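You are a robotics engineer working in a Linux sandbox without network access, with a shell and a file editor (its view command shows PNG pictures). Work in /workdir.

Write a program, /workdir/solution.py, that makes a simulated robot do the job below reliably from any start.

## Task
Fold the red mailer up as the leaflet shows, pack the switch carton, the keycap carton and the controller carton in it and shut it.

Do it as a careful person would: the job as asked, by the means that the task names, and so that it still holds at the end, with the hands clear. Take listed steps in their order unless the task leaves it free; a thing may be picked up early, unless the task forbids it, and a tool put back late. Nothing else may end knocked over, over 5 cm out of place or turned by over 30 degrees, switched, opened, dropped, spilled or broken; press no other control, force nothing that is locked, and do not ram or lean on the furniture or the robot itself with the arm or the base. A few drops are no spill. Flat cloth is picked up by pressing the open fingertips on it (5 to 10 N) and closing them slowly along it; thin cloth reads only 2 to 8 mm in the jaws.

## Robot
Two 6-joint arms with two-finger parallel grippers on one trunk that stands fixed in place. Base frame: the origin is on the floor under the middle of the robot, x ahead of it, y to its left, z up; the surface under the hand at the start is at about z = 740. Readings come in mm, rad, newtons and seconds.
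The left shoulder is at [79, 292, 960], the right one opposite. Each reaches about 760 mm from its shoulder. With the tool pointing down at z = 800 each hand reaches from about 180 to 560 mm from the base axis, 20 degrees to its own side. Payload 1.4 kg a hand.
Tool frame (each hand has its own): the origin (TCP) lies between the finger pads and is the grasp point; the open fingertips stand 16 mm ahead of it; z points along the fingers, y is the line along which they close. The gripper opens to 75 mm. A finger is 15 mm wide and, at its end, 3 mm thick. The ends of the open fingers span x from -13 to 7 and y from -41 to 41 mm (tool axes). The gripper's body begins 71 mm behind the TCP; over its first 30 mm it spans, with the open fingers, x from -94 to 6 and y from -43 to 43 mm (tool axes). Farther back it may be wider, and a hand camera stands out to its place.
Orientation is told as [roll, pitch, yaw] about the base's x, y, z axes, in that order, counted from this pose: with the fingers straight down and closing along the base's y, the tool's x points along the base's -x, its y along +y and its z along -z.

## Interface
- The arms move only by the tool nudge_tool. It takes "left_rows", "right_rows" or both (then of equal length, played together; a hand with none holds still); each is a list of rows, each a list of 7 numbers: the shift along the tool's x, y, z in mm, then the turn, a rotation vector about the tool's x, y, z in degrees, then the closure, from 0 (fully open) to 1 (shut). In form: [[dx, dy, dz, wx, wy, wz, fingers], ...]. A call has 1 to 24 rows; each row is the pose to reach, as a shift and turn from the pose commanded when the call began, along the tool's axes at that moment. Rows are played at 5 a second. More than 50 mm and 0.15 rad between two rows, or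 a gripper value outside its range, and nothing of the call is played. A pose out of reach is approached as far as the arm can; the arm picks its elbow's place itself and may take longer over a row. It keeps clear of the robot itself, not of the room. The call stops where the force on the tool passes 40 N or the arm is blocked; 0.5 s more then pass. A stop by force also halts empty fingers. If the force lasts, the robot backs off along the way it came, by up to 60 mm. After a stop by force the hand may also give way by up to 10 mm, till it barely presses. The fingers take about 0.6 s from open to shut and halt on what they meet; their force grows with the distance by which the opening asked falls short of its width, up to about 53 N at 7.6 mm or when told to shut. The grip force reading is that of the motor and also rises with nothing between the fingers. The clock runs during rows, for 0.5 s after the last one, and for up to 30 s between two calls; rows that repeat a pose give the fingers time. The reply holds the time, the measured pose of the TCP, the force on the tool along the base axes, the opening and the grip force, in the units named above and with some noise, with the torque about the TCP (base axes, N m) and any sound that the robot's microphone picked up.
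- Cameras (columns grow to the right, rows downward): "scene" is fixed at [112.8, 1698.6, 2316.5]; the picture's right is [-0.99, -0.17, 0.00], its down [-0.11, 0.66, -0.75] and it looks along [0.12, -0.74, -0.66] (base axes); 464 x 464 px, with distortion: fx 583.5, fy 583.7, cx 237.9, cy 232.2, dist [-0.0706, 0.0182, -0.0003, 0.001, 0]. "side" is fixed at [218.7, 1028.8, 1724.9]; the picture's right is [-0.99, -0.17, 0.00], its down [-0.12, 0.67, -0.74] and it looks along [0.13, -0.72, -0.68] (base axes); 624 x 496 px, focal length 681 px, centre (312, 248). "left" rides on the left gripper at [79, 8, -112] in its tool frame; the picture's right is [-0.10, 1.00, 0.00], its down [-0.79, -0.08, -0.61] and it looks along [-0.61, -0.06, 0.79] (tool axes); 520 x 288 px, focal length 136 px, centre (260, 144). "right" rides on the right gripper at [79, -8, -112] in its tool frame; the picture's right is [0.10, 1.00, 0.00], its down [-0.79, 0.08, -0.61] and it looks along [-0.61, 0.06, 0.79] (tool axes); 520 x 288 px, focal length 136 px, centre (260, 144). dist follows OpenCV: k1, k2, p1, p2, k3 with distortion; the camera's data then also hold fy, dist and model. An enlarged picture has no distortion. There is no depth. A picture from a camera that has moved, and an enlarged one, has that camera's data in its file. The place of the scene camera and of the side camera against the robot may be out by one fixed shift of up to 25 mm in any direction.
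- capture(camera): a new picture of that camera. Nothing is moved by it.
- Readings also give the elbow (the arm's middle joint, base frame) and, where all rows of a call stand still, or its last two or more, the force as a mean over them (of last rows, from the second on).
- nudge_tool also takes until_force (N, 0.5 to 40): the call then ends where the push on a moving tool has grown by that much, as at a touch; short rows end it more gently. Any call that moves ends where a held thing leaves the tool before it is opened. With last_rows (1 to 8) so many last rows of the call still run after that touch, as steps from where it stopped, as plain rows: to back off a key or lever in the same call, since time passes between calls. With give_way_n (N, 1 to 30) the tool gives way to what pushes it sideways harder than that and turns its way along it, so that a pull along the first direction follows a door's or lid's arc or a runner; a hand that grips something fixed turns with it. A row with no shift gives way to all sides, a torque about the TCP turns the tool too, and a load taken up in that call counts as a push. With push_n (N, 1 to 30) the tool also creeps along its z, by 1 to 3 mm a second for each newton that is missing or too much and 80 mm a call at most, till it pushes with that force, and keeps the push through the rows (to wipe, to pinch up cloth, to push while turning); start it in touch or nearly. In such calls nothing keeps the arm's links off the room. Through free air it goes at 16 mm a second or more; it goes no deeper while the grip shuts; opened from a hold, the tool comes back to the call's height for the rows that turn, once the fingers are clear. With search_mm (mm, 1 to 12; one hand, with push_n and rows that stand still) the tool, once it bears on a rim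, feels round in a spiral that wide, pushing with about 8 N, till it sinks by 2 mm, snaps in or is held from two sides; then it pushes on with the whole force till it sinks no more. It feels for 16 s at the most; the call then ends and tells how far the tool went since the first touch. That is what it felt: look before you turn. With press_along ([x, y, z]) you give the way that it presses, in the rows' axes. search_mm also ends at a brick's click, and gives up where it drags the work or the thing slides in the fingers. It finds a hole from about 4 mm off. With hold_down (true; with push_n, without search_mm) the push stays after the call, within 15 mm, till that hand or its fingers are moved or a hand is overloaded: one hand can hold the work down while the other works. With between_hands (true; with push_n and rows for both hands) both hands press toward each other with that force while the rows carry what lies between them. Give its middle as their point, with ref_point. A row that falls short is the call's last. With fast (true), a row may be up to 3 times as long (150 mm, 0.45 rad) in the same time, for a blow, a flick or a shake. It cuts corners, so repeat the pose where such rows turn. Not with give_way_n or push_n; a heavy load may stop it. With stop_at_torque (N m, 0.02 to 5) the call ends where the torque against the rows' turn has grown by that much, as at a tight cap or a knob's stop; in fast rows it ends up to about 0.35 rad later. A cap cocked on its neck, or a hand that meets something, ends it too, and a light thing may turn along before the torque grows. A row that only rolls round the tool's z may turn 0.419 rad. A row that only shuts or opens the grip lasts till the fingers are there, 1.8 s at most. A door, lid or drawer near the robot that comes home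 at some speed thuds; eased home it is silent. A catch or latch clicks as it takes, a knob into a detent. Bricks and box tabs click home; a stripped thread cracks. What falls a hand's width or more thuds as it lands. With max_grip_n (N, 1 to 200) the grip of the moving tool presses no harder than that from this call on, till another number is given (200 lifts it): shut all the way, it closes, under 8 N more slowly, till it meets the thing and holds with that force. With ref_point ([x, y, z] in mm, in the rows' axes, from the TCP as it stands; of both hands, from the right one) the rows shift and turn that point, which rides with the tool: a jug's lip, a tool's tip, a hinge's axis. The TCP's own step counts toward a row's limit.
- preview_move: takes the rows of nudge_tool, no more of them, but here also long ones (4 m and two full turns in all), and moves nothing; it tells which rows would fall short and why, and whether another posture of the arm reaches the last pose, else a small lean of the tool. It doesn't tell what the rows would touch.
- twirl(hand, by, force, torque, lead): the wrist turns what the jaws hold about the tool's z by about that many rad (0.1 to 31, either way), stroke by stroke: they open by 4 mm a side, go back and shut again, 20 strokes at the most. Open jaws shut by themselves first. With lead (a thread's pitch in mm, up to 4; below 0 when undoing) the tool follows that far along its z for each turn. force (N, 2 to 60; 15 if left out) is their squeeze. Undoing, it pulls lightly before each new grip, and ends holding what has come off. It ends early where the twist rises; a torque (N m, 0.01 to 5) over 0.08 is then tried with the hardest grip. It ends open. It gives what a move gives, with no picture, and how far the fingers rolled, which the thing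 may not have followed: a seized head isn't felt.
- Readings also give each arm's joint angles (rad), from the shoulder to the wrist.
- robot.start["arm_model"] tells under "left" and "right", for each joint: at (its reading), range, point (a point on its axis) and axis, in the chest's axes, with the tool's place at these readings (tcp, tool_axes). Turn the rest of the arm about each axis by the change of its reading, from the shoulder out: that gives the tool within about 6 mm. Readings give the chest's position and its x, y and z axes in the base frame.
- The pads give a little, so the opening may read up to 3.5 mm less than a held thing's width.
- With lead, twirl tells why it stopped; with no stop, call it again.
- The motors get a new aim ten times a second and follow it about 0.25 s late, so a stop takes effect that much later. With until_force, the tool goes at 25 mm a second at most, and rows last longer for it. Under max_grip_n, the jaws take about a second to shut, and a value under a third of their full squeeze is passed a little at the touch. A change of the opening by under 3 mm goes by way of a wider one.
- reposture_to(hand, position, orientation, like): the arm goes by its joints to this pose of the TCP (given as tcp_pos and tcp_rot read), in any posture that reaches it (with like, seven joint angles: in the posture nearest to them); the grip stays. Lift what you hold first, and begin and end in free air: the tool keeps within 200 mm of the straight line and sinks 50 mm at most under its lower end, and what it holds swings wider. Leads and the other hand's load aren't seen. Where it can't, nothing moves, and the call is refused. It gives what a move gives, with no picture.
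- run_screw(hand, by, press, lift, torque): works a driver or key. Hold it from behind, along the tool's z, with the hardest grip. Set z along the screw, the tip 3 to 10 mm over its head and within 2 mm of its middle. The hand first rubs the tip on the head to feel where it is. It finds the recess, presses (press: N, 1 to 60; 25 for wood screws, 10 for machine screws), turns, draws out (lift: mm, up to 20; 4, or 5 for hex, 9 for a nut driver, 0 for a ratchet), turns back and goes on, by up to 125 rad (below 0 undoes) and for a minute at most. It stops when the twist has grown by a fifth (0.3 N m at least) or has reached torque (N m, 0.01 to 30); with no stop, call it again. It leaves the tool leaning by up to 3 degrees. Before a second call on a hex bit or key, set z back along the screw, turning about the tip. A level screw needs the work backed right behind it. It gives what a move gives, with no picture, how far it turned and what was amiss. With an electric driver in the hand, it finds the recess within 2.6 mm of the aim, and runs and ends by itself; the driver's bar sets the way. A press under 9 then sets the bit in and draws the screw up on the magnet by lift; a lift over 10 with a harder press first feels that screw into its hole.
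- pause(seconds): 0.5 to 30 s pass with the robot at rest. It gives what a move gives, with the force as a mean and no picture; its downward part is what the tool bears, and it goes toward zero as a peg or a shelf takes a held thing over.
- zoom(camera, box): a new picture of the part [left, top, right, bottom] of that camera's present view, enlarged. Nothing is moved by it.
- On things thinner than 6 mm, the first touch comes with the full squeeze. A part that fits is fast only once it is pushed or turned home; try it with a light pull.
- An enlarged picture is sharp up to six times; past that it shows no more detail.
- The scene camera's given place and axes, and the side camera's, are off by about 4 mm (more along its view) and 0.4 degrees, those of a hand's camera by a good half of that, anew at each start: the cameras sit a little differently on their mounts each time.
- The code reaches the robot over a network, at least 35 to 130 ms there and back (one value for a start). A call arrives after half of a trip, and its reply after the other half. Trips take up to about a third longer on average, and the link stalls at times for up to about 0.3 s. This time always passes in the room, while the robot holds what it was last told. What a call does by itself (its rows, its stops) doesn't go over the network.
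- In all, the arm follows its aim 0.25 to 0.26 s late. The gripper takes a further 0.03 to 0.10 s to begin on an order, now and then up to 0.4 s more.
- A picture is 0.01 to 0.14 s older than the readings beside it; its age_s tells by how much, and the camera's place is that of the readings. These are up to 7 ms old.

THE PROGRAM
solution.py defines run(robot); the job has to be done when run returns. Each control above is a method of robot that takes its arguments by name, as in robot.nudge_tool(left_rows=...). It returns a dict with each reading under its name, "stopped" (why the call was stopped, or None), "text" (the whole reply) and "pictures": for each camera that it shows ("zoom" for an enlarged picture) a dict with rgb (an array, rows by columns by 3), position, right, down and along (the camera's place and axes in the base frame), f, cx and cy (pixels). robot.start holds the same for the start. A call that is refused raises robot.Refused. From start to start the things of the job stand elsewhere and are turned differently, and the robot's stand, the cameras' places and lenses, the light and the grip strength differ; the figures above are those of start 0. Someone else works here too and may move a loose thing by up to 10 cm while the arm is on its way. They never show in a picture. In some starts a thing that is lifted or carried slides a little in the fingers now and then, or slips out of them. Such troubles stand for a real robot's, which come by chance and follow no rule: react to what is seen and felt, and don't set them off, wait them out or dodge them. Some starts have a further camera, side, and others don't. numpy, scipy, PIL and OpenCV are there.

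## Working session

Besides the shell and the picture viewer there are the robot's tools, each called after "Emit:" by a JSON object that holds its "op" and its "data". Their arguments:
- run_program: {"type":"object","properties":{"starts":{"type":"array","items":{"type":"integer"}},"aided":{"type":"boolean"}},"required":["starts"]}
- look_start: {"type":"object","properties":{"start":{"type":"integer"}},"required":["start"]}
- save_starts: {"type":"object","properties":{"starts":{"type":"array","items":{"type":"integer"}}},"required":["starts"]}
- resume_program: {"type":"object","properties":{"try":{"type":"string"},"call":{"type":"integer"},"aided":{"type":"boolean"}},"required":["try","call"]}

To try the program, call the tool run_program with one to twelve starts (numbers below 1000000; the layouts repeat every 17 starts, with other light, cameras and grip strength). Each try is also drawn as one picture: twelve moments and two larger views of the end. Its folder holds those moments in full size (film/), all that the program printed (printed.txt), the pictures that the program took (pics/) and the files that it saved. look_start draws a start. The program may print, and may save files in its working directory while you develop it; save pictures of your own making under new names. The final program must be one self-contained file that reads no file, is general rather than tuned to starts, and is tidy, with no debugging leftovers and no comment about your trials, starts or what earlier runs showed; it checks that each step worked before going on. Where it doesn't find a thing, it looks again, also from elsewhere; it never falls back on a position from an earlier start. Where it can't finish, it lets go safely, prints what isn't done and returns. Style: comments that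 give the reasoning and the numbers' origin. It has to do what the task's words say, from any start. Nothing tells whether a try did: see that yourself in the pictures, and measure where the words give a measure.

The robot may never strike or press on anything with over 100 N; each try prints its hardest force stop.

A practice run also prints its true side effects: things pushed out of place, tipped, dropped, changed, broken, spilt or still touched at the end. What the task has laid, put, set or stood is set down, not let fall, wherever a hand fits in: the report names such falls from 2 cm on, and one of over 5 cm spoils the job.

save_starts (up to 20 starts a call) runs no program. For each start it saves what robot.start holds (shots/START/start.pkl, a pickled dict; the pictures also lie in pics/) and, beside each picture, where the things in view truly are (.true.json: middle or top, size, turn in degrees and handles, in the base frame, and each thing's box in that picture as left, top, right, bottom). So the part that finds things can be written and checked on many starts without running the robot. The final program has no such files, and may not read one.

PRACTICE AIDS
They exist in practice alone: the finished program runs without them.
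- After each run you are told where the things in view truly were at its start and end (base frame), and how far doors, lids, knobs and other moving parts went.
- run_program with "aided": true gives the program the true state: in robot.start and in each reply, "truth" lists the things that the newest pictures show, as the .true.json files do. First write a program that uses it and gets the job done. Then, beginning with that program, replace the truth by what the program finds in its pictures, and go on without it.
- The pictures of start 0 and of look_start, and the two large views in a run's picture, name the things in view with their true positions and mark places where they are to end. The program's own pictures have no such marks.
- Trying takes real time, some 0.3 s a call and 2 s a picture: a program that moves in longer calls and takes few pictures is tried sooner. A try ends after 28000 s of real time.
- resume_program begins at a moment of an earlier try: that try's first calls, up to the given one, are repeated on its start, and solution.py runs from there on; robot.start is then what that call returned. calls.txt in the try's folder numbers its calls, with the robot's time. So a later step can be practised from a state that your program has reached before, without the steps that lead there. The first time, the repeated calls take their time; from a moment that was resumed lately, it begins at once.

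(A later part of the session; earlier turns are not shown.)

View /workdir/pics/m.png

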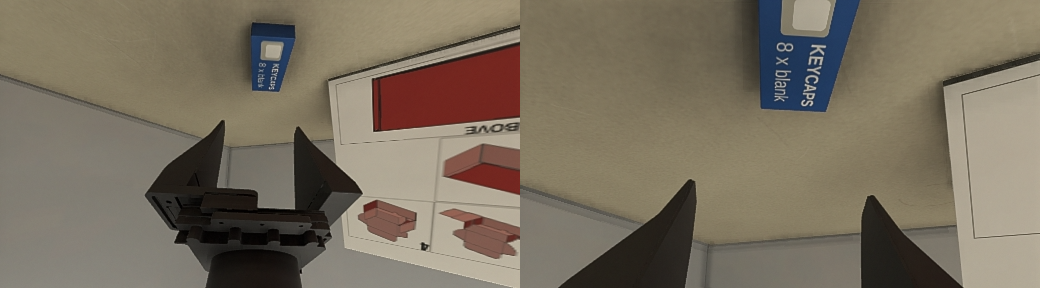

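```bash
cd /workdir; wc -l src/*.py tools/*.py; cat src/a_base.py src/b_arm.py
```

```text
  109 src/a_base.py
  266 src/b_arm.py
   79 src/c_model.py
  165 src/d_see.py
  101 src/e_cal.py
  120 src/f_look.py
  152 src/g_cartons.py
   75 tools/dry.py
   76 tools/hooks.py
   20 tools/off.py
    8 tools/t1.py
    8 tools/t10.py
    7 tools/t11.py
    5 tools/t2.py
   17 tools/t3.py
   15 tools/t4.py
   19 tools/t5.py
   13 tools/t6.py
    8 tools/t7.py
   14 tools/t8.py
   10 tools/t9.py
    7 tools/tail.py
   16 tools/trace.py
   14 tools/x1.py
 1324 total
"""Fold the red mailer, pack the three cartons in it and shut it.

The mailer is a roll-end tray with a hinged lid. The program keeps a model of it (its place on the
table and the angle of every crease), fits that model to the pictures of the two hand cameras before
and after each step, and repeats a step whose result it does not see. The arms are soft, so every
waypoint names the force that the finger is to exert there and the command is laid beyond the
waypoint by as much as the joints give under that force.

Units are mm, N and N mm; angles are degrees, except joint angles and rotation vectors (rad).
"""
from collections import namedtuple
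from copy import copy
from itertools import product

import cv2
import numpy as np
from scipy.optimize import least_squares, minimize
from scipy.spatial.transform import Rotation

HANDS = ('left', 'right')
OTHER = {'left': 'right', 'right': 'left'}
SIDE = {'left': -1, 'right': 1}
TABLE = 740.0
ZERO = np.zeros(3)


class Trouble(Exception):
    """A move or a step did not go as planned."""


# ---------------------------------------------------------------------------------------- geometry

def sin(degrees):
    return np.sin(np.radians(degrees))


def cos(degrees):
    return np.cos(np.radians(degrees))


def unit(v):
    return np.asarray(v, float) / np.linalg.norm(v)


def rotation(vector):
    return cv2.Rodrigues(np.asarray(vector, float))[0]


def rotation_vector(R):
    return Rotation.from_matrix(R).as_rotvec()


def rx(degrees):
    return rotation([np.radians(degrees), 0, 0])


def ry(degrees):
    return rotation([0, np.radians(degrees), 0])


def rz(degrees):
    return rotation([0, 0, np.radians(degrees)])


def pose(place=ZERO, R=np.eye(3)):
    T = np.eye(4)
    T[:3, :3], T[:3, 3] = R, place
    return T


def inv(T):
    return pose(-T[:3, :3].T @ T[:3, 3], T[:3, :3].T)


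def apply(T, points):
    return np.asarray(points, float) @ T[:3, :3].T + T[:3, 3]


def about(point, R):
    """The turn R about an axis through a point."""
    return pose(point - R @ point, R)


def twist(x):
    return pose(x[:3], rotation(x[3:]))


def difference(A, B):
    """Shift and rotation vector that lead from pose B to pose A."""
    return np.r_[A[:3, 3] - B[:3, 3], rotation_vector(A[:3, :3] @ B[:3, :3].T)]


def blend(A, B, share):
    step = share * difference(B, A)
    return pose(A[:3, 3] + step[:3], rotation(step[3:]) @ A[:3, :3])


def on_table(x, y, yaw):
    return pose([x, y, TABLE], rz(yaw))


def yaw_of(T):
    return np.degrees(np.arctan2(T[1, 0], T[0, 0]))


def wrapped(degrees):
    return (degrees + 180) % 360 - 180


# -------------------------------------------------------------------------------------------- arms

TOOL_DOWN = np.diag([-1.0, 1.0, -1.0])      # the attitude from which the readings count
TIP = np.array([1.0, 0.0, 16.0])            # middle of the shut fingers' flat end, tool frame
FULL_GAP = 75.0
JOINTS = [0, 1, 3, 4, 5, 6]                 # the third joint of the readings never moves
# Measured on the arms: how far friction leaves each joint behind its command (rad), and the
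# joints' spring rates (N m per rad).
STICK = np.array([0.003, 0.0065, 0.005, 0.004, 0.004, 0.004])
SPRING = np.array([80.0, 80.0, 80.0, 10.0, 10.0, 10.0])
# An arm's errors, as their usual value and spread: for each joint an offset, a bend per N m of
# weight and a backlash; then the tool's pose on the wrist and the arm's pose on the trunk.
ERROR_MEAN = np.r_[np.zeros(6), 0, 0.001, 0, 0.006, 0.006, 0, 0, 0, 0, [0.001] * 3, np.zeros(12)]
ERROR_SPREAD = np.r_[np.radians([0.5, 0.7, 0.7, 1.4, 1.4, 1.4]), 0.0005, 0.001, 0.001, 0.004, 0.004, 0.003,
                     [0.001] * 6, [0.7] * 3, np.radians([0.25] * 3), [2.0] * 3, np.radians([0.7, 0.7, 0.2])]
BACKLASH_TORQUE = np.array([1, 1, 1, 0.05, 0.03, 0.01])     # N m that take a joint's play up


def read_pose(reply, hand):
    return pose(reply[hand + '_tcp_pos'], Rotation.from_euler('xyz', reply[hand + '_tcp_rot']).as_matrix() @ TOOL_DOWN)


def camera_pose(picture):
    axes = np.c_[picture['right'], picture['down'], picture['along']]
    return pose(picture['position'], Rotation.from_matrix(axes).as_matrix())


class Chain:
    """The joints of one arm as robot.start describes them."""

    def __init__(self, model, chest):
        self.at = np.array(model['at'])[JOINTS]
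        self.low, self.high = np.array(model['range'])[JOINTS].T
        self.points = np.array(model['point'])[JOINTS] + chest
        self.axes = np.array([unit(a) for a in np.array(model['axis'])[JOINTS]])
        self.tool = pose(model['tcp'] + chest, Rotation.from_matrix(np.transpose(model['tool_axes'])).as_matrix())

    def forward(self, q):
        """The tool's pose, its Jacobian and the places of the joints."""
        R, shift, places, axes = np.eye(3), ZERO, np.zeros((6, 3)), np.zeros((6, 3))
        for i in range(6):
            places[i], axes[i] = R @ self.points[i] + shift, R @ self.axes[i]
            R = R @ rotation(self.axes[i] * (q[i] - self.at[i]))
            shift = places[i] - R @ self.points[i]
        T = pose(shift, R) @ self.tool
        return T, np.r_[np.cross(axes, T[:3, 3] - places).T, axes.T], places

    def inverse(self, T, q):
        """The joint angles near q for a tool pose, and by how much they miss it (1 rad as 200 mm)."""
        weight = np.array([1, 1, 1, 200, 200, 200.0])
        for _ in range(40):
            reached, J, _ = self.forward(q)
            miss, J = difference(T, reached) * weight, J * weight[:, None]
            if np.linalg.norm(miss) < 0.05:
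                break
            step = np.linalg.solve(J.T @ J + 25 * np.eye(6), J.T @ miss)
            q = np.clip(q + step * min(1, 0.4 / np.abs(step).max()), self.low, self.high)
        return q, np.linalg.norm(miss)


class Arm:
    """Where a soft arm truly is for its readings, and what to command to bring it somewhere."""

    def __init__(self, hand, start):
        self.chain = Chain(start['arm_model'][hand], np.array(start['chest position']))
        self.errors = ERROR_MEAN
        self.q = self.chain.at
        self.camera = inv(read_pose(start, hand)) @ camera_pose(start['pictures'][hand])
        self.gap = FULL_GAP
        self.settle(read_pose(start, hand))

    def settle(self, command):
        """Take the present pose as the aim, as the robot does after a stop."""
        self.command, self.aim, self.load = command, self.true_pose(), np.zeros(6)
        self.q_aim, self.trailing = self.q, np.zeros(6)

    def weight_torque(self, q):
        """N m on each joint, for upper arm, forearm, wrist and gripper of 1.5, 1, 0.8 and 0.9 kg."""
        T, J, at = self.chain.forward(q)
        links = ((1, 1.5, (at[1] + at[2]) / 2), (2, 1.0, (at[2] + at[3]) / 2),
                 (3, 0.8, at[4]), (5, 0.9, (2 * at[5] + T[:3, 3]) / 3))
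        return np.array([sum(kg * np.cross(middle - at[i], [0, 0, -0.00981]) @ J[3:, i]
                             for joint, kg, middle in links if joint >= i) for i in range(6)])

    @staticmethod
    def bend(errors, torque):
        return errors[:6] + errors[6:12] * torque + errors[12:18] * np.tanh(torque / BACKLASH_TORQUE)

    def mount(self, errors):
        return pose(self.chain.points[0]) @ twist(errors[24:]) @ pose(-self.chain.points[0])

    def pose_with(self, errors, q, torque):
        return self.mount(errors) @ self.chain.forward(q + self.bend(errors, torque))[0] @ twist(errors[18:24])

    def true_pose(self, q=None):
        q = self.q if q is None else q
        return self.pose_with(self.errors, q, self.weight_torque(q))

    def tip(self):
        return apply(self.true_pose(), TIP)

    def readings_for(self, T, near):
        wanted = inv(self.mount(self.errors)) @ T @ inv(twist(self.errors[18:24]))
        q, miss = self.chain.inverse(wanted, near + self.errors[:6])
        return q - self.bend(self.errors, self.weight_torque(q)), miss

    def plan(self, T, load):
        """The command that brings the tool truly to T while it exerts a force and a moment at TIP."""
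        q, miss = self.readings_for(T, self.q_aim)
        if miss > 2:
            raise Trouble('a pose is out of reach')
        tool, J, _ = self.chain.forward(q)
        at_tip = np.r_[J[:3] + np.cross(J[3:].T, tool[:3, :3] @ TIP).T, J[3:]]
        self.trailing = np.clip(self.trailing + (q - self.q_aim) / 0.004, -1, 1)
        self.aim, self.load, self.q_aim = T, load, q
        self.command = self.chain.forward(q + at_tip.T @ load / 1000 / SPRING + STICK * self.trailing)[0]
        return self.command


# A waypoint: the tool's point `part` goes to `place` with the attitude `turn` and exerts `force`
# there; `gap` is the opening (None: as before) and `also` holds further pairs of force and part.
# Waypoints are written for the right hand in the mailer's frame and mirrored for the left hand.
Way = namedtuple('Way', 'place turn force part gap also', defaults=(ZERO, TIP, None, ()))
Row = namedtuple('Row', 'pose load gap')
# The frame of a mailer that lies square in front of the robot, with its origin under the trunk.
AHEAD = on_table(0, 0, -90)


def held(lean=0, pitch=0, yaw=0):
    """The right hand's attitude. All 0: fingers down, their wide back toward the lid, closing along u.

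    lean tips the wrist outward, pitch tips it toward the robot, yaw turns the fingers' back inward.
    """
    return ry(lean) @ rx(pitch) @ rz(yaw) @ np.array([[0, -1, 0], [-1, 0, 0], [0, 0, -1.0]])


def shifted(way, shift, force=ZERO):
    return way._replace(place=np.add(way.place, shift), force=force, also=())


class Rig:
    """The robot, and what is known of the things in front of it."""

    def __init__(self, robot):
        self.robot = robot
        self.arm = {hand: Arm(hand, robot.start) for hand in HANDS}
        self.box = AHEAD        # the mailer's frame
        self.fold = {}          # crease angles; those not named are flat
        self.cartons = {}       # name -> pose of each carton that is not packed yet
        self.clicked = False
        self.read(robot.start)

    def read(self, reply):
        if 'left_tcp_pos' in reply:
            self.reply = reply
            for hand, arm in self.arm.items():
                arm.q = np.array(reply[hand + '_joint angles'])[JOINTS]
        self.clicked |= 'click' in reply['text']
        return reply

    def call(self, control, **arguments):
        try:
            return self.read(getattr(self.robot, control)(**arguments))
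        except self.robot.Refused as refusal:
            raise Trouble(f'{control} was refused: {refusal}') from refusal

    def width(self, hand):
        return self.reply[hand + '_gripper_width']

    def off_aim(self, hand):
        return self.arm[hand].tip() - apply(self.arm[hand].aim, TIP)

    def resolve(self, hand, way, frame=None):
        """A waypoint as the TCP's pose in the base frame and the force and moment at TIP."""
        frame = self.box if frame is None else frame
        M, Y = frame[:3, :3] @ np.diag([SIDE[hand], 1, 1]), np.diag([1, SIDE[hand], 1])
        R = M @ way.turn @ Y
        load = sum(np.r_[M @ force, np.cross(R @ Y @ (part - TIP), M @ force)]
                   for force, part in ((way.force, way.part), *way.also))
        return Row(pose(frame[:3, 3] + M @ way.place - R @ Y @ way.part, R), load, way.gap)

    def legs(self, hand, ways, frame=None):
        """For each waypoint the rows that lead to it: 35 mm, 0.11 rad, 3 N or 12 mm of opening a row."""
        arm = self.arm[hand]
        last, legs = Row(arm.aim, arm.load, arm.gap), []
        for way in ways:
            goal = way if isinstance(way, Row) else self.resolve(hand, way, frame)
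            goal = goal._replace(gap=last.gap if goal.gap is None else goal.gap)
            step = difference(goal.pose, last.pose)
            effort = np.linalg.norm((goal.load - last.load) * [1, 1, 0.6, 0.005, 0.005, 0.005])
            count = int(np.ceil(max(1, np.linalg.norm(step[:3]) / 35 + effort / 3,
                                    np.linalg.norm(step[3:]) / 0.11 + effort / 4, abs(goal.gap - last.gap) / 12)))
            legs.append([Row(blend(last.pose, goal.pose, s), last.load + s * (goal.load - last.load),
                             last.gap + s * (goal.gap - last.gap)) for s in np.arange(1, count + 1) / count])
            last = goal
        return legs

    def move(self, hand, *ways, **options):
        self.move_both({hand: ways}, **options)

    def mirror(self, *ways, **options):
        self.move_both({hand: ways for hand in HANDS}, **options)

    def move_both(self, ways, frame=None, in_step=False, **options):
        """Each hand follows its waypoints; in step, they pass each pair of them at the same moment."""
        legs = {hand: self.legs(hand, ways[hand], frame) for hand in ways}
        if in_step:
            counts = [max(map(len, pair)) for pair in zip(*legs.values())]
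            legs = {hand: [[leg[-(-(i + 1) * len(leg) // n) - 1] for i in range(n)] for leg, n in zip(legs[hand], counts)]
                    for hand in legs}
        self.play({hand: sum(legs[hand], []) for hand in legs}, **options)

    def swing(self, hand, way, frame=None):
        """Go through free air by the joints; near the end of the reach a straight line may leave it."""
        arm, goal = self.arm[hand], self.resolve(hand, way, frame)
        turns = arm.readings_for(goal.pose, arm.chain.at)[0] - arm.q_aim
        shares = np.linspace(0, 1, 2 + int(np.abs(turns).max() / 0.1))[1:-1]
        self.move(hand, *[goal._replace(pose=arm.true_pose(arm.q_aim + s * turns)) for s in shares], goal, goal)

    def grip(self, hands, gap, force=200, rows=4):
        """Set the opening where the hands stand; the squeeze stays limited to `force` from here on."""
        self.play({hand: [Row(self.arm[hand].aim, self.arm[hand].load, gap)] * rows for hand in hands}, max_grip_n=force)

    def play(self, paths, **options):
        """Send rows to the robot. They are all planned first, so nothing moves if one is out of reach."""
        arms = {hand: copy(self.arm[hand]) for hand in paths}
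        steps = []
        for i in range(max(map(len, paths.values()))):
            rows = {hand: path[min(i, len(path) - 1)] for hand, path in paths.items()}
            before = {hand: arm.command for hand, arm in arms.items()}
            jumps = np.array([difference(arm.plan(*rows[hand][:2]), before[hand]) for hand, arm in arms.items()])
            parts = 1 + int((np.linalg.norm(jumps.reshape(-1, 2, 3), axis=2) / [49, 0.147]).max())    # a row's limits
            steps += [{hand: (blend(before[hand], arm.command, (k + 1) / parts), rows[hand].gap)
                       for hand, arm in arms.items()} for k in range(parts)]
        for first in range(0, len(steps), 24):
            self.send(steps[first:first + 24], options)
        for hand, arm in arms.items():
            arm.q, arm.gap = self.arm[hand].q, paths[hand][-1].gap
            self.arm[hand] = arm

    def send(self, steps, options):
        arguments = {}
        for hand in steps[0]:
            moves = [(inv(self.arm[hand].command) @ step[hand][0], step[hand][1]) for step in steps]
            arguments[hand + '_rows'] = [np.r_[T[:3, 3], np.degrees(rotation_vector(T[:3, :3])),
                                               np.clip(1 - gap / FULL_GAP, 0, 1)].tolist() for T, gap in moves]
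        reply = self.call('nudge_tool', **arguments, **options)
        for hand, (command, gap) in steps[-1].items():
            self.arm[hand].command, self.arm[hand].gap = command, gap
        if reply['stopped'] or 'out of reach' in reply['text']:
            for hand, arm in self.arm.items():
                arm.settle(read_pose(reply, hand))
            raise Trouble(reply['stopped'] or 'a hand fell short of its pose')

    def wait(self, seconds):
        self.call('pause', seconds=seconds)

    def shot(self, hand, box=None):
        """A picture from a hand's camera, or an enlarged part of it."""
        if box is None:
            picture = self.call('capture', camera=hand)['pictures'][hand]
        else:
            picture = self.call('zoom', camera=hand, box=box)['pictures']['zoom']
        return Shot(picture, self.arm[hand].true_pose() @ self.arm[hand].camera)
```

```bash
cd /workdir; cat src/c_model.py src/d_see.py
```

```text
# -------------------------------------------------------------------------------------- the mailer
# The mailer's frame: origin on the table under the middle of the base, u to the right, v toward
# the lid, z up. The outlines are those of the flat blank, measured in pictures of it.

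CARD = 3.0      # thickness; the creases lie in the middle of it
# A panel hangs on its parent by a crease through `at`, square to the direction `out`.
Panel = namedtuple('Panel', 'parent at out outline')


def panels():
    def symmetric(half):
        return half + [(-u, v) for u, v in half[::-1]]

    def flipped(points, along_u, along_v=1):
        return [(u * along_u, v * along_v) for u, v in points][::along_u * along_v]

    table = {
        'base': (None, None, None, symmetric([(93, -51.5), (93, 51.5)])),
        'front': ('base', (0, -51.5), (0, -1),
                  symmetric([(0, -98.6), (5.6, -100), (9.6, -104), (11, -109.4), (90, -109.4), (90, -51.5)])),
        'back': ('base', (0, 51.5), (0, 1), symmetric([(90, 51.5), (90, 110)])),
        'lid': ('back', (0, 110), (0, 1), symmetric([(82.3, 110), (82.3, 209.6)])),
        'tuck': ('lid', (0, 209.6), (0, 1),
                 symmetric([(77.3, 209.6), (77.3, 240), (75.6, 248.3), (70.8, 255.3), (63.8, 259.9), (55.5, 261.6)]))}
    ear = [(90, 55), (133, 55), (137.4, 59.3), (137.4, 91.7), (112.8, 105.9), (90, 107.4)]
    for hand, s in SIDE.items():
        for name, parent, u, outline in (
                ('outer', 'base', 93, flipped([(93, -51.5), (99, -53), (151.3, -53), (151.3, 53), (99, 53), (93, 51.5)], s)),
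                ('top', hand + ' outer', 151.3, flipped([(151.3, -48.9), (158.1, -48.7), (158.1, 48.7), (151.3, 48.9)], s)),
                ('inner', hand + ' top', 158.1, flipped([(158.1, -48.7), (214, -45.5), (214, 45.5), (158.1, 48.7)], s)),
                ('front ear', 'front', 90, flipped(ear, s, -1)),
                ('back ear', 'back', 90, flipped(ear, s)),
                ('wing', 'lid', 82.3, flipped([(82.3, 113.4), (90.4, 114.2), (97.5, 117.3), (104.9, 122.4), (115, 132.1),
                                               (123, 142.5), (131, 155), (131, 186), (82.3, 203.2)], s))):
            table[f'{hand} {name}'] = (parent, (u * s, 0), (s, 0), outline)
    return {name: Panel(*entry[:3], np.array([(u, v, 0.0) for u, v in entry[3]])) for name, entry in table.items()}


PANELS = panels()


def crease(name):
    """A point of a crease and its axis, in the flat blank."""
    panel = PANELS[name]
    return np.array([*panel.at, CARD / 2]), np.array([panel.out[1], -panel.out[0], 0.0])


def panel_poses(fold):
    """For each panel, what takes its points from the flat blank to the folded mailer."""
    poses = {'base': np.eye(4)}
    for name, panel in list(PANELS.items())[1:]:
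        point, axis = crease(name)
        poses[name] = poses[panel.parent] @ about(point, rotation(axis * np.radians(fold.get(name, 0))))
    return poses


def carried_by(name):
    return [name] + [moved for child, panel in PANELS.items() if panel.parent == name for moved in carried_by(child)]


def rim_points(spacing=4):
    """Points along all outlines: the number of their panel, their place and the outward direction."""
    points = []
    for index, panel in enumerate(PANELS.values()):
        for a, b in zip(panel.outline, np.roll(panel.outline, -1, 0)):
            count = int(np.linalg.norm(b - a) / spacing)
            points += [(index, a + (b - a) * (i + 0.5) / count, np.cross(unit(b - a), [0, 0, 1])) for i in range(count)]
    return map(np.array, zip(*points))


RIM_PANEL, RIM, RIM_OUT = rim_points()
RIM_MOVED_BY = {name: np.isin(np.array(list(PANELS))[RIM_PANEL], carried_by(name)) for name in PANELS}


def place_rim(poses, points):
    T = np.array(list(poses))[RIM_PANEL]
    return np.einsum('nij,nj->ni', T[:, :3, :3], points) + T[:, :3, 3]


# ------------------------------------------------------------------------------ seeing the mailer

class Shot:
    """A picture, the pose of its camera, and which of its pixels show the red card."""

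    def __init__(self, picture, camera):
        self.lens = {key: picture[key] for key in ('f', 'fy', 'cx', 'cy', 'dist') if key in picture}
        self.rgb, self.camera = picture['rgb'].astype('f4'), camera
        self.size = np.array(self.rgb.shape[1::-1])
        R, G, B = cv2.GaussianBlur(self.rgb, (0, 0), 0.6).transpose(2, 0, 1)
        # Ratios of colours hold in any light. The black fingers are neither card nor background:
        # they may hide either, and background has to be brighter than the card's green to count.
        self.card = (R - G > 0.38 * R) & (R - G > 10) & (B > 0.6 * G) & (B < 1.6 * G + 5)
        self.background = (R - G < 0.25 * R) & (G > 1.15 * (np.median(G[self.card]) if self.card.any() else 40))
        self.vote = self.card.astype('f4') - self.background

    def pixel(self, X):
        """Where points in the camera's frame lie in the picture."""
        x, y = np.moveaxis(X[..., :2] / np.maximum(X[..., 2:], 1e-3), -1, 0)
        lens = self.lens
        if 'dist' in lens:
            k1, k2, p1, p2, k3 = lens['dist']
            r = np.minimum(x * x + y * y, 6)
            x, y = x * k + 2 * p1 * x * y + p2 * (r + 2 * x * x), y * k + p1 * (r + 2 * y * y) + 2 * p2 * x * y
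        return np.stack([x * lens['f'] + lens['cx'], y * lens.get('fy', lens['f']) + lens['cy']], -1) - 0.5

    def at(self, image, points):
        """An image's values at a two-dimensional array of points in the base frame."""
        return sample(image, self.pixel(apply(inv(self.camera), points)))


def sample(image, xy):
    """An image's values between its pixels; 0 outside of it."""
    return cv2.remap(image.astype('f4'), np.clip(xy, -9, 9999).astype('f4'), None, cv2.INTER_LINEAR)


def seen_faces(view, fold):
    """The panels' poses in a camera, each moved to the face of the card that the camera sees."""
    poses = [view @ T for T in panel_poses(fold).values()]
    return [T @ pose([0, 0, CARD * (-T[:3, 2] @ T[:3, 3] > CARD / 2)]) for T in poses]


def silhouette(shot, faces):
    mask = np.zeros(shot.card.shape, 'u1')
    X = place_rim(faces, RIM)
    xy = np.round(shot.pixel(X).clip(-9999, 9999) * 16).astype('i4')
    for index in np.unique(RIM_PANEL[X[:, 2] > 10]):
        cv2.fillPoly(mask, [xy[(RIM_PANEL == index) & (X[:, 2] > 10)]], 1, shift=4)
    return cv2.morphologyEx(mask, cv2.MORPH_CLOSE, np.ones((3, 3), 'u1'))


def overlap(shots, box, fold):
    """Card pixels that the model covers less the background pixels that it covers."""
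    return sum(shot.vote[silhouette(shot, seen_faces(inv(shot.camera) @ box, fold)) > 0].sum() for shot in shots)


def mismatch(shots, box, fold):
    """The share of the mailer's picture that the model gets wrong by more than a pixel or two."""
    wrong = area = 0
    for shot in shots:
        mask = silhouette(shot, seen_faces(inv(shot.camera) @ box, fold))
        # Print on the lid and cartons in the tray are holes in the card, and no mismatch.
        outlines = cv2.findContours(shot.card.astype('u1'), cv2.RETR_EXTERNAL, cv2.CHAIN_APPROX_SIMPLE)[0]
        filled = cv2.drawContours(np.zeros_like(mask), outlines, -1, 1, -1)
        patches = cv2.connectedComponents(filled)[1]
        card = np.isin(patches, patches[(mask & filled) > 0])
        margin = np.ones((5, 5), 'u1')
        wrong += (card & ~cv2.dilate(mask, margin).astype(bool)).sum()
        wrong += (shot.background & ~card & cv2.erode(mask, margin).astype(bool)).sum()
        area += (card & (mask > 0)).sum()
    return (wrong + 50) / (area + 50)


def search_box(shots, box, fold, span, turn):
    """The pose within a span (mm) and a turn of `box` that puts most of the model's points on card."""
    points = place_rim(panel_poses(fold).values(), RIM - np.resize([3, 12, 22], (len(RIM), 1)) * RIM_OUT)[::5]
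    x, y, yaw = *box[:2, 3], yaw_of(box)
    step, swing = min(20, span / 3), min(8, turn / 2)
    for _ in range(3):
        shifts = np.array([(x + dx, y + dy, TABLE) for dx, dy in product(np.arange(-span, span + 0.1, step), repeat=2)])
        yaws = yaw + np.arange(-turn, turn + 0.1, swing)
        votes = [cv2.GaussianBlur(shot.vote, (0, 0), 0.5 + step / 6) for shot in shots]
        scores = np.array([sum(shot.at(vote, shifts[:, None] + points @ rz(angle).T).sum(1)
                               for shot, vote in zip(shots, votes)) for angle in yaws])
        best_yaw, best_shift = np.unravel_index(scores.argmax(), scores.shape)
        x, y, yaw = *shifts[best_shift, :2], yaws[best_yaw]
        span, turn, step, swing = step, swing, step / 3, swing / 3
    return on_table(x, y, yaw)


def edge_offsets(shot, view, fold, reach):
    """The model's outline points: their numbers, places in the camera, picture normals, and how many
    pixels farther out the edge of the card is seen."""
    faces = seen_faces(view, fold)
    X = place_rim(faces, RIM)
    xy = shot.pixel(X)
    along = shot.pixel(place_rim(faces, RIM + np.cross(RIM_OUT, [0, 0, 1]))) - xy
    outward = shot.pixel(place_rim(faces, RIM + RIM_OUT)) - xy
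    normal = along[:, ::-1] * [1, -1] / (np.linalg.norm(along, axis=1)[:, None] + 1e-9)
    normal *= np.sign((normal * outward).sum(1))[:, None]
    inside = sample(silhouette(shot, faces), xy[:, None] + np.array([-4, -2, 2, 3.5, 5, 7])[:, None] * normal[:, None]) > 0.5
    used = np.flatnonzero((X[:, 2] > 20) & (xy > 3).all(1) & (xy < shot.size - 4).all(1)
                          & inside[:, :2].all(1) & ~inside[:, 2:].any(1))
    if not len(used):
        return used, X[used], normal[used], np.zeros(0)
    # Along each normal, in half pixels: the steepest fall of redness with card before it and
    # background behind it, nearer ones preferred.
    offsets = np.arange(-reach - 6, reach + 8.1, 0.5)
    line = xy[used, None] + offsets[:, None] * normal[used, None]
    red = sample(shot.rgb[..., 0] - shot.rgb[..., 1], line)
    card, background = sample(shot.card, line) > 0.5, sample(shot.background, line) > 0.5
    k = np.arange(12, len(offsets) - 16)
    fall = red[:, k - 2] + red[:, k - 1] - red[:, k + 1] - red[:, k + 2]
    is_edge = card[:, k - 5] & ~card[:, k + 5] & (background[:, k + 8] | background[:, k + 15])
    score = fall * is_edge * (1 - 0.5 * np.abs(offsets[k]) / reach)
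    around = np.clip(score.argmax(1)[:, None] + np.arange(-3, 4), 0, len(k) - 1)
    fall = np.take_along_axis(fall, around, 1)
    weight = np.maximum(fall - 0.3 * fall[:, 3:4], 0)
    found = (weight * offsets[k][around]).sum(1) / (weight.sum(1) + 1e-9)
    good = score.max(1) > 5
    return used[good], X[used[good]], normal[used[good]], found[good]


Fit = namedtuple('Fit', 'box fold cameras points scatter covariance')


def fit_edges(shots, box, fold, doubt, box_doubt=(50, 0.5), camera_doubt=(0.7, 0.003), reaches=(10, 6, 4, 3, 2, 2)):
    """Fit the model's outline to the card's edges. `doubt` names creases and how far each may be
    off; the other two tell that (mm, rad) for the mailer's pose and for the cameras."""
    fold, cameras = {**dict.fromkeys(doubt, 0.0), **fold}, [shot.camera for shot in shots]
    own = 3 + len(doubt)
    spread = np.r_[box_doubt[0], box_doubt, np.radians(list(doubt.values())), np.tile(np.repeat(camera_doubt, 3), len(shots))]
    total = np.zeros(len(spread))
    for reach in reaches:
        poses, slopes, offsets = panel_poses(fold), [], []
        for i, (shot, camera) in enumerate(zip(shots, cameras)):
            view = inv(camera) @ box
            used, X, normal, found = edge_offsets(shot, view, fold, reach)
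            per_mm = shot.lens['f'] * np.c_[normal / X[:, 2:], -(normal * X[:, :2]).sum(1) / X[:, 2] ** 2]
            J = np.zeros((len(used), len(spread)))
            J[:, :2] = per_mm @ view[:3, :2]
            J[:, 2] = (np.cross(view[:3, 2], X - view[:3, 3]) * per_mm).sum(1)
            for j, name in enumerate(doubt):
                (point, axis), T = crease(name), view @ poses[name]
                J[:, 3 + j] = (np.cross(T[:3, :3] @ axis, X - apply(T, point)) * per_mm).sum(1) * RIM_MOVED_BY[name][used]
            J[:, own + 6 * i:own + 6 * i + 6] = -np.c_[per_mm, np.cross(X, per_mm)]
            slopes.append(J)
            offsets.append(found)
        J, found = np.vstack(slopes), np.concatenate(offsets)
        if len(found) < 20:
            return Fit(box, fold, cameras, 0, np.inf, np.diag(spread ** 2))
        step = np.zeros(len(spread))
        for tolerance in (reach, reach / 2, reach / 4, max(0.3, reach / 6)):      # false edges lose weight
            weight = 4 / reach ** 2 / (1 + ((found - J @ step) / tolerance) ** 2)
            covariance = np.linalg.inv(J.T @ (J * weight[:, None]) + np.diag(spread ** -2))
            step = covariance @ (J.T @ (weight * found) - total / spread ** 2)
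        total += step
        box = box @ pose([*step[:2], 0], rotation([0, 0, step[2]]))
        fold.update({name: fold[name] + np.degrees(turn) for name, turn in zip(doubt, step[3:])})
        cameras = [camera @ twist(step[own + 6 * i:own + 6 * i + 6]) for i, camera in enumerate(cameras)]
    left = np.abs(found - J @ step)
    return Fit(box, fold, cameras, int((left < 1).sum()), np.median(left), covariance)
```

```bash
cd /workdir; cat src/f_look.py src/g_cartons.py
```

```text
# ------------------------------------------------------------------------- looking and common moves

# From the first of these places, beside the mailer, the fingers hide nothing of it.
LOOKOUTS = (Way((240, -20, 150), held(10, 15), gap=0), Way((200, -60, 130), held(20, 5, 35), gap=0))
FINGER_END = np.array([[x, y, 16.0] for x in (-4, 6) for y in (-2.2, 2.2)])


def lookout_frame(rig):
    return on_table(np.clip(rig.box[0, 3], 310, 450), np.clip(rig.box[1, 3], -50, 50), -90)


def scan_creases(shots, box, fold, ranges):
    """Try each of the named creases through its range and keep the angle that covers the card best."""
    fold = dict(fold)
    for name, (low, high) in 2 * list(ranges.items()):
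        angles = [fold.get(name, 0), *np.arange(low, high + 1, 8.0)]
        scores = np.array([overlap(shots, box, {**fold, name: angle}) for angle in angles])
        if scores.max() > scores[0] + 30:
            fold[name] = angles[scores.argmax()]
    return fold


def fit_mailer(shots, box, fold, ranges):
    """The mailer's pose and angles near the expected ones, or else within 12 cm; and their mismatch."""
    best = np.inf, box, fold
    for span, turn in ((24, 6), (120, 32)):
        place = search_box(shots, box, fold, span, turn)
        angles = scan_creases(shots, place, fold, ranges)
        place = search_box(shots, place, angles, 9, 3)
        doubt = {name: 8 if name in ranges else 2.5 for name in PANELS if name in ranges or fold.get(name, 0) > 3}
        fit = fit_edges(shots, place, angles, doubt)
        wrong = mismatch(shots, fit.box, fit.fold)
        if wrong < best[0]:
            best = wrong, fit.box, fit.fold
        if wrong < 0.02:
            break
    return best


def look(rig, ranges):
    """Stand back and bring the model up to date; `ranges` bounds the creases that may have changed."""
    for way in LOOKOUTS:
        rig.mirror(way, way, frame=lookout_frame(rig))
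        wrong, box, fold = fit_mailer([rig.shot(hand) for hand in HANDS], rig.box, rig.fold, ranges)
        if wrong < 0.05:
            rig.box, rig.fold = box, fold
            return
    raise Trouble('the mailer does not look as expected')


def withdraw(rig):
    """After a mishap: let go, back out along the fingers and go to the lookouts."""
    for hand in HANDS:
        gap = rig.width(hand) + 14 if rig.width(hand) > 1.5 else 0
        here = Row(rig.arm[hand].true_pose(), np.zeros(6), min(gap, FULL_GAP))
        for rows in ([here] * 4, [here._replace(pose=here.pose @ pose([0, 0, -70]))]):
            try:
                rig.move(hand, *rows, max_grip_n=200)
            except Trouble:
                pass        # the swing below starts from wherever the hand has got to
    for hand in HANDS:
        rig.swing(hand, LOOKOUTS[0], lookout_frame(rig))


def own_side(rig, hand):
    """The crease angles with this hand's side named as the right one, as the waypoints have it."""
    return {name.replace(hand, 'right'): rig.fold.get(name, 0) for name in PANELS if OTHER[hand] not in name}


def on_panel(fold, name, point):
    return apply(panel_poses(fold)[name], point)


def sole(turn):
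    """The lowest corner of the shut fingers."""
    return FINGER_END[(FINGER_END @ turn[2]).argmin()]


def land(place, turn, force, top=25):
    """Set the fingers down gently and press."""
    return ([Way(np.add(place, (0, 0, z)), turn, part=sole(turn), gap=0) for z in (top, 13, 7, 3.5)]
            + [Way(place, turn, (0, 0, -newtons), sole(turn)) for newtons in (min(force, 2), force)])


def pin(place, turn, force):
    """Come in from the side, over the walls, and hold the card down on the table."""
    return [Way(np.add(place, shift), turn, gap=0) for shift in ((25, -10, 105), (8, -4, 45))] + land(place, turn, force)


def unpin(place, turn):
    return [Way(place, turn, (0, 0, -2), sole(turn))] + [Way(np.add(place, shift), turn)
                                                        for shift in ((0, 0, 8), (8, -4, 45), (25, -10, 105))]


def drag(rig, goal):
    """Slide the mailer toward a pose, by 40 degrees at most, under two fingertips.

    Rubber holds on card better (0.75) than card on the table (0.5), so 3 N on each are enough.
    """
    start = rig.box
    goal = blend(start, goal, 1 / max(1, np.ceil(abs(wrapped(yaw_of(goal) - yaw_of(start))) / 40)))
    if rig.fold.get('back', 0) > 20:
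        # The raised back is in the fingers' way, so they take the side flaps.
        grips, touch, turn = np.eye(4), (175, -15, CARD), held(15, 15)
    else:
        # 95 mm from its middle the blank is whole all round; midway the hands stand side by side.
        grips, touch, turn = pose(R=rz(-90 - yaw_of(blend(start, goal, 0.5)))), (95, 0, CARD), held(18)
    rig.mirror(Way(np.add(touch, (20, 0, 60)), turn), *land(touch, turn, 3), frame=start @ grips)
    paths = {}
    for hand in HANDS:
        poses = [rig.resolve(hand, Way(touch, turn, part=sole(turn)), blend(start, goal, s) @ grips).pose
                 for s in np.linspace(0, 1, 13)]
        pulls = [1.65 * unit(apply(B, TIP) - apply(A, TIP) + 1e-6) for A, B in zip(poses, poses[1:])]
        paths[hand] = [Row(T, np.r_[pull[:2], -3, ZERO], 0) for T, pull in zip(poses[1:], pulls)]
        paths[hand] += paths[hand][-1:]
    rig.box = goal
    rig.play(paths)
    rig.mirror(Way(touch, turn), Way(np.add(touch, (0, 0, 30)), turn), frame=goal @ grips)


# ------------------------------------------------------------------------------------- the cartons
# A carton's frame is laid like the mailer's: u across it, v along it.

SIZES = {'switch': (38, 80, 19), 'keycap': (40, 80, 16), 'controller': (32, 60, 16)}
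# The hand's outermost points (camera, rails, motor) and the corner of the robot's own shelf, with room.
HAND_HULL = np.array([[107, 0, -122], [88, 0, -103], *product((-94, 6), (-43, 43), (-71, -94)), [-74, 0, -160]])
SHELF_X, SHELF_Z = 180, 862
SURVEY_VIEWS = (Way((380, 270, 150), held(), gap=0), Way((330, 480, 130), held(0, 15), gap=0))
# Beside the work and clear of the hands, in easy reach for packing: (x, distance from the middle).
PARKING = list(product((480, 370, 425), (375, 425)))


def carton_pixels(shot, name, table):
    """Which pixels have a carton's colour, and which tell anything at all (black ones don't).

    Blue against red, as a logarithm and counted from the table's own, is -1.3 for the yellow
    carton, 1.2 for the blue one and 0.2 for the white one."""
    R, G, B = (np.log(cv2.GaussianBlur(shot.rgb, (0, 0), 0.7) + 3) - table).transpose(2, 0, 1)
    own = {'switch': (B - R < -0.45) & (G - R > -0.4), 'keycap': B - R > 0.55,
           'controller': (B - R > 0.09) & (B - R < 0.5)}[name]
    known = np.maximum(R, B) > -0.85
    return own & known, known


def find_carton(shots, name, middle=(420, 0), reach=(300, 520), mm=2.5):
    """A carton's pose from its patch in a top view, or None. The view is laid at half its height:
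    a slanted look then widens the patch alike to both sides."""
    width, length, height = SIZES[name]
    x, y = np.meshgrid(*[centre + np.arange(-half, half, mm) for centre, half in zip(middle, reach)])
    points, votes = np.dstack([x, y, np.full_like(x, TABLE + height / 2)]), 0
    for shot in shots:
        bare = (shot.at(shot.background, points) > 0.9) & (x > 280) & (x < max(560, middle[0] + 60))
        if bare.sum() > 100:
            table = np.log(np.median(shot.at(shot.rgb, points)[bare], 0) + 3)
            own, known = carton_pixels(shot, name, table)
            near = np.linalg.norm(points - shot.camera[:3, 3], axis=2) / 300
            votes = votes + shot.at(2.0 * own - known, points) / near ** 4
    patches = cv2.morphologyEx(np.atleast_2d(votes > 0).astype('u1'), cv2.MORPH_CLOSE, np.ones((int(8 / mm) | 1,) * 2, 'u1'))
    patches = cv2.morphologyEx(patches, cv2.MORPH_OPEN, np.ones((int(5 / mm) | 1,) * 2, 'u1'))
    best, found = 0.75, None
    for outline in cv2.findContours(patches, cv2.RETR_EXTERNAL, cv2.CHAIN_APPROX_NONE)[0]:
        centre, sides, angle = cv2.minAreaRect(outline)
        if min(sides) > 2:
            size = (np.sort(sides) + 1) * mm
            unlike = np.abs(np.log(size / (width, length))).sum() + 1 - cv2.contourArea(outline) / np.prod(sides)
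            if unlike < best:
                best, found = unlike, on_table(x[0, 0] + mm * centre[0], y[0, 0] + mm * centre[1], angle + 90 * (sides[0] > sides[1]))
    return found


def survey(rig, names):
    """Look over the table, from more and more places, till these cartons are found."""
    shots = []
    for way, frame in ((LOOKOUTS[0], lookout_frame(rig)), *product(SURVEY_VIEWS, [AHEAD])):
        rig.mirror(way, way, frame=frame)
        shots += [rig.shot(hand) for hand in HANDS]
        found = {name: find_carton(shots, name) for name in names}
        if all(carton is not None for carton in found.values()):
            rig.cartons.update(found)
            return
    raise Trouble('a carton is not to be seen')


def usable(rig, hand, way, frame):
    """Whether a waypoint is in reach, with the elbow bent, the joints off their limits and the hand off the shelf."""
    arm, T = rig.arm[hand], rig.resolve(hand, way, frame).pose
    hull = apply(T, HAND_HULL)
    if ((hull[:, 0] < SHELF_X) & (hull[:, 2] < SHELF_Z)).any():
        return False
    q, miss = arm.readings_for(T, arm.chain.at)
    return miss < 1 and np.minimum(q - arm.chain.low, arm.chain.high - q).min() > 0.1 and q[2] > 0.35


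def grip_on(pitch, lean=0, above=0, gap=None):
    """The fingers across a carton, their ends 4 mm over the table. Pitched fingers are set back so
    that they cross the middle of its sides; leaning ones are raised for the lower finger's sake."""
    return Way((0, -26 * sin(pitch), 4 + 22 * sin(abs(lean)) + above), held(lean, pitch), gap=gap)


def choose_grip(rig, hand, carton, pitches, leans=(0,)):
    """The most upright way to take a carton: its frame (either end ahead), the pitch and the lean."""
    frames = sorted((carton, carton @ pose(R=rz(180))), key=lambda frame: -frame[0, 1])
    for lean, pitch, frame in product(leans, pitches, frames):
        if all(usable(rig, hand, grip_on(pitch, lean, above), frame) for above in (60, 0)):
            return frame, pitch, lean
    return None


def hand_for(place):
    return 'left' if place[1, 3] > 0 else 'right'


def pick(rig, name, pitches, leans=(0,)):
    """Take a carton, with a close look just before. Tells the hand, the carton's frame and the grip."""
    width = SIZES[name][0]
    for _ in range(5):
        if name not in rig.cartons:
            survey(rig, [name])
        hand = hand_for(rig.cartons[name])
        choice = choose_grip(rig, hand, rig.cartons[name], pitches, leans)
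        if choice is None:
            raise Trouble(f'the {name} carton lies out of reach')
        frame, pitch, lean = choice
        rig.swing(hand, grip_on(pitch, lean, 60, FULL_GAP), frame)
        seen = find_carton([rig.shot(hand, [160, 10, 360, 170])], name, frame[:2, 3], (90, 90), 1)
        del rig.cartons[name]
        if seen is None:
            continue
        rig.cartons[name] = seen
        seen = seen @ pose(R=rz(180 * (seen[:3, 0] @ frame[:3, 0] < 0)))
        if np.linalg.norm((seen - frame)[:2, 3]) > 25 or abs(wrapped(yaw_of(seen) - yaw_of(frame))) > 15:
            continue
        rig.move(hand, *[grip_on(pitch, lean, above, width + 24) for above in (28, 12, 0, 0)], frame=seen)
        rig.grip([hand], 0, 20)
        if 12 < rig.width(hand) < width + 6:
            return hand, seen, pitch, lean
        rig.grip([hand], FULL_GAP)
        rig.move(hand, grip_on(pitch, lean, 60), frame=seen)
    raise Trouble(f'the {name} carton could not be picked up')


def footprint(name, carton):
    width, length, _ = SIZES[name]
    return apply(carton, [(u * width, v * length, 0) for u, v in product((-0.5, 0, 0.5), np.linspace(-0.5, 0.5, 5))])


def parked(rig, name):
    carton = rig.cartons[name]
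    return 355 < carton[0, 3] < 500 and 360 < abs(carton[1, 3]) < 440 and abs(carton[0, 1]) > cos(20)


def park(rig, name):
    """Move a carton out of the way of the folding, to the first place that leaves room for the fingers."""
    hand, frame, pitch, lean = pick(rig, name, (0, 12, 25, 37, 46), (0, 7, -7, 13, -13))
    others = np.vstack([apply(rig.box, place_rim(panel_poses(rig.fold).values(), RIM))]
                       + [footprint(other, carton) for other, carton in rig.cartons.items() if other != name])

    def room(spot):
        gaps = np.linalg.norm(footprint(name, spot)[:, None, :2] - others[:, :2], axis=2)
        return min(gaps.min(), 25) if usable(rig, hand, grip_on(pitch, 0, 60), spot) else -1

    spot = max((on_table(x, -SIDE[hand] * y, -90) for x, y in PARKING), key=room)
    # 26 mm clear the other cartons, and from there a slip is harmless.
    rig.move(hand, grip_on(pitch, lean, 26), frame=frame)
    rig.move(hand, *[grip_on(pitch, 0, above) for above in (26, 8, 1, 0)], frame=spot)
    rig.cartons[name] = spot
    if rig.width(hand) < 12:
        raise Trouble(f'the {name} carton slipped out')
    rig.grip([hand], rig.width(hand) + 16)
    rig.move(hand, grip_on(pitch, 0, 30), grip_on(pitch, 0, 60), frame=spot)
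```

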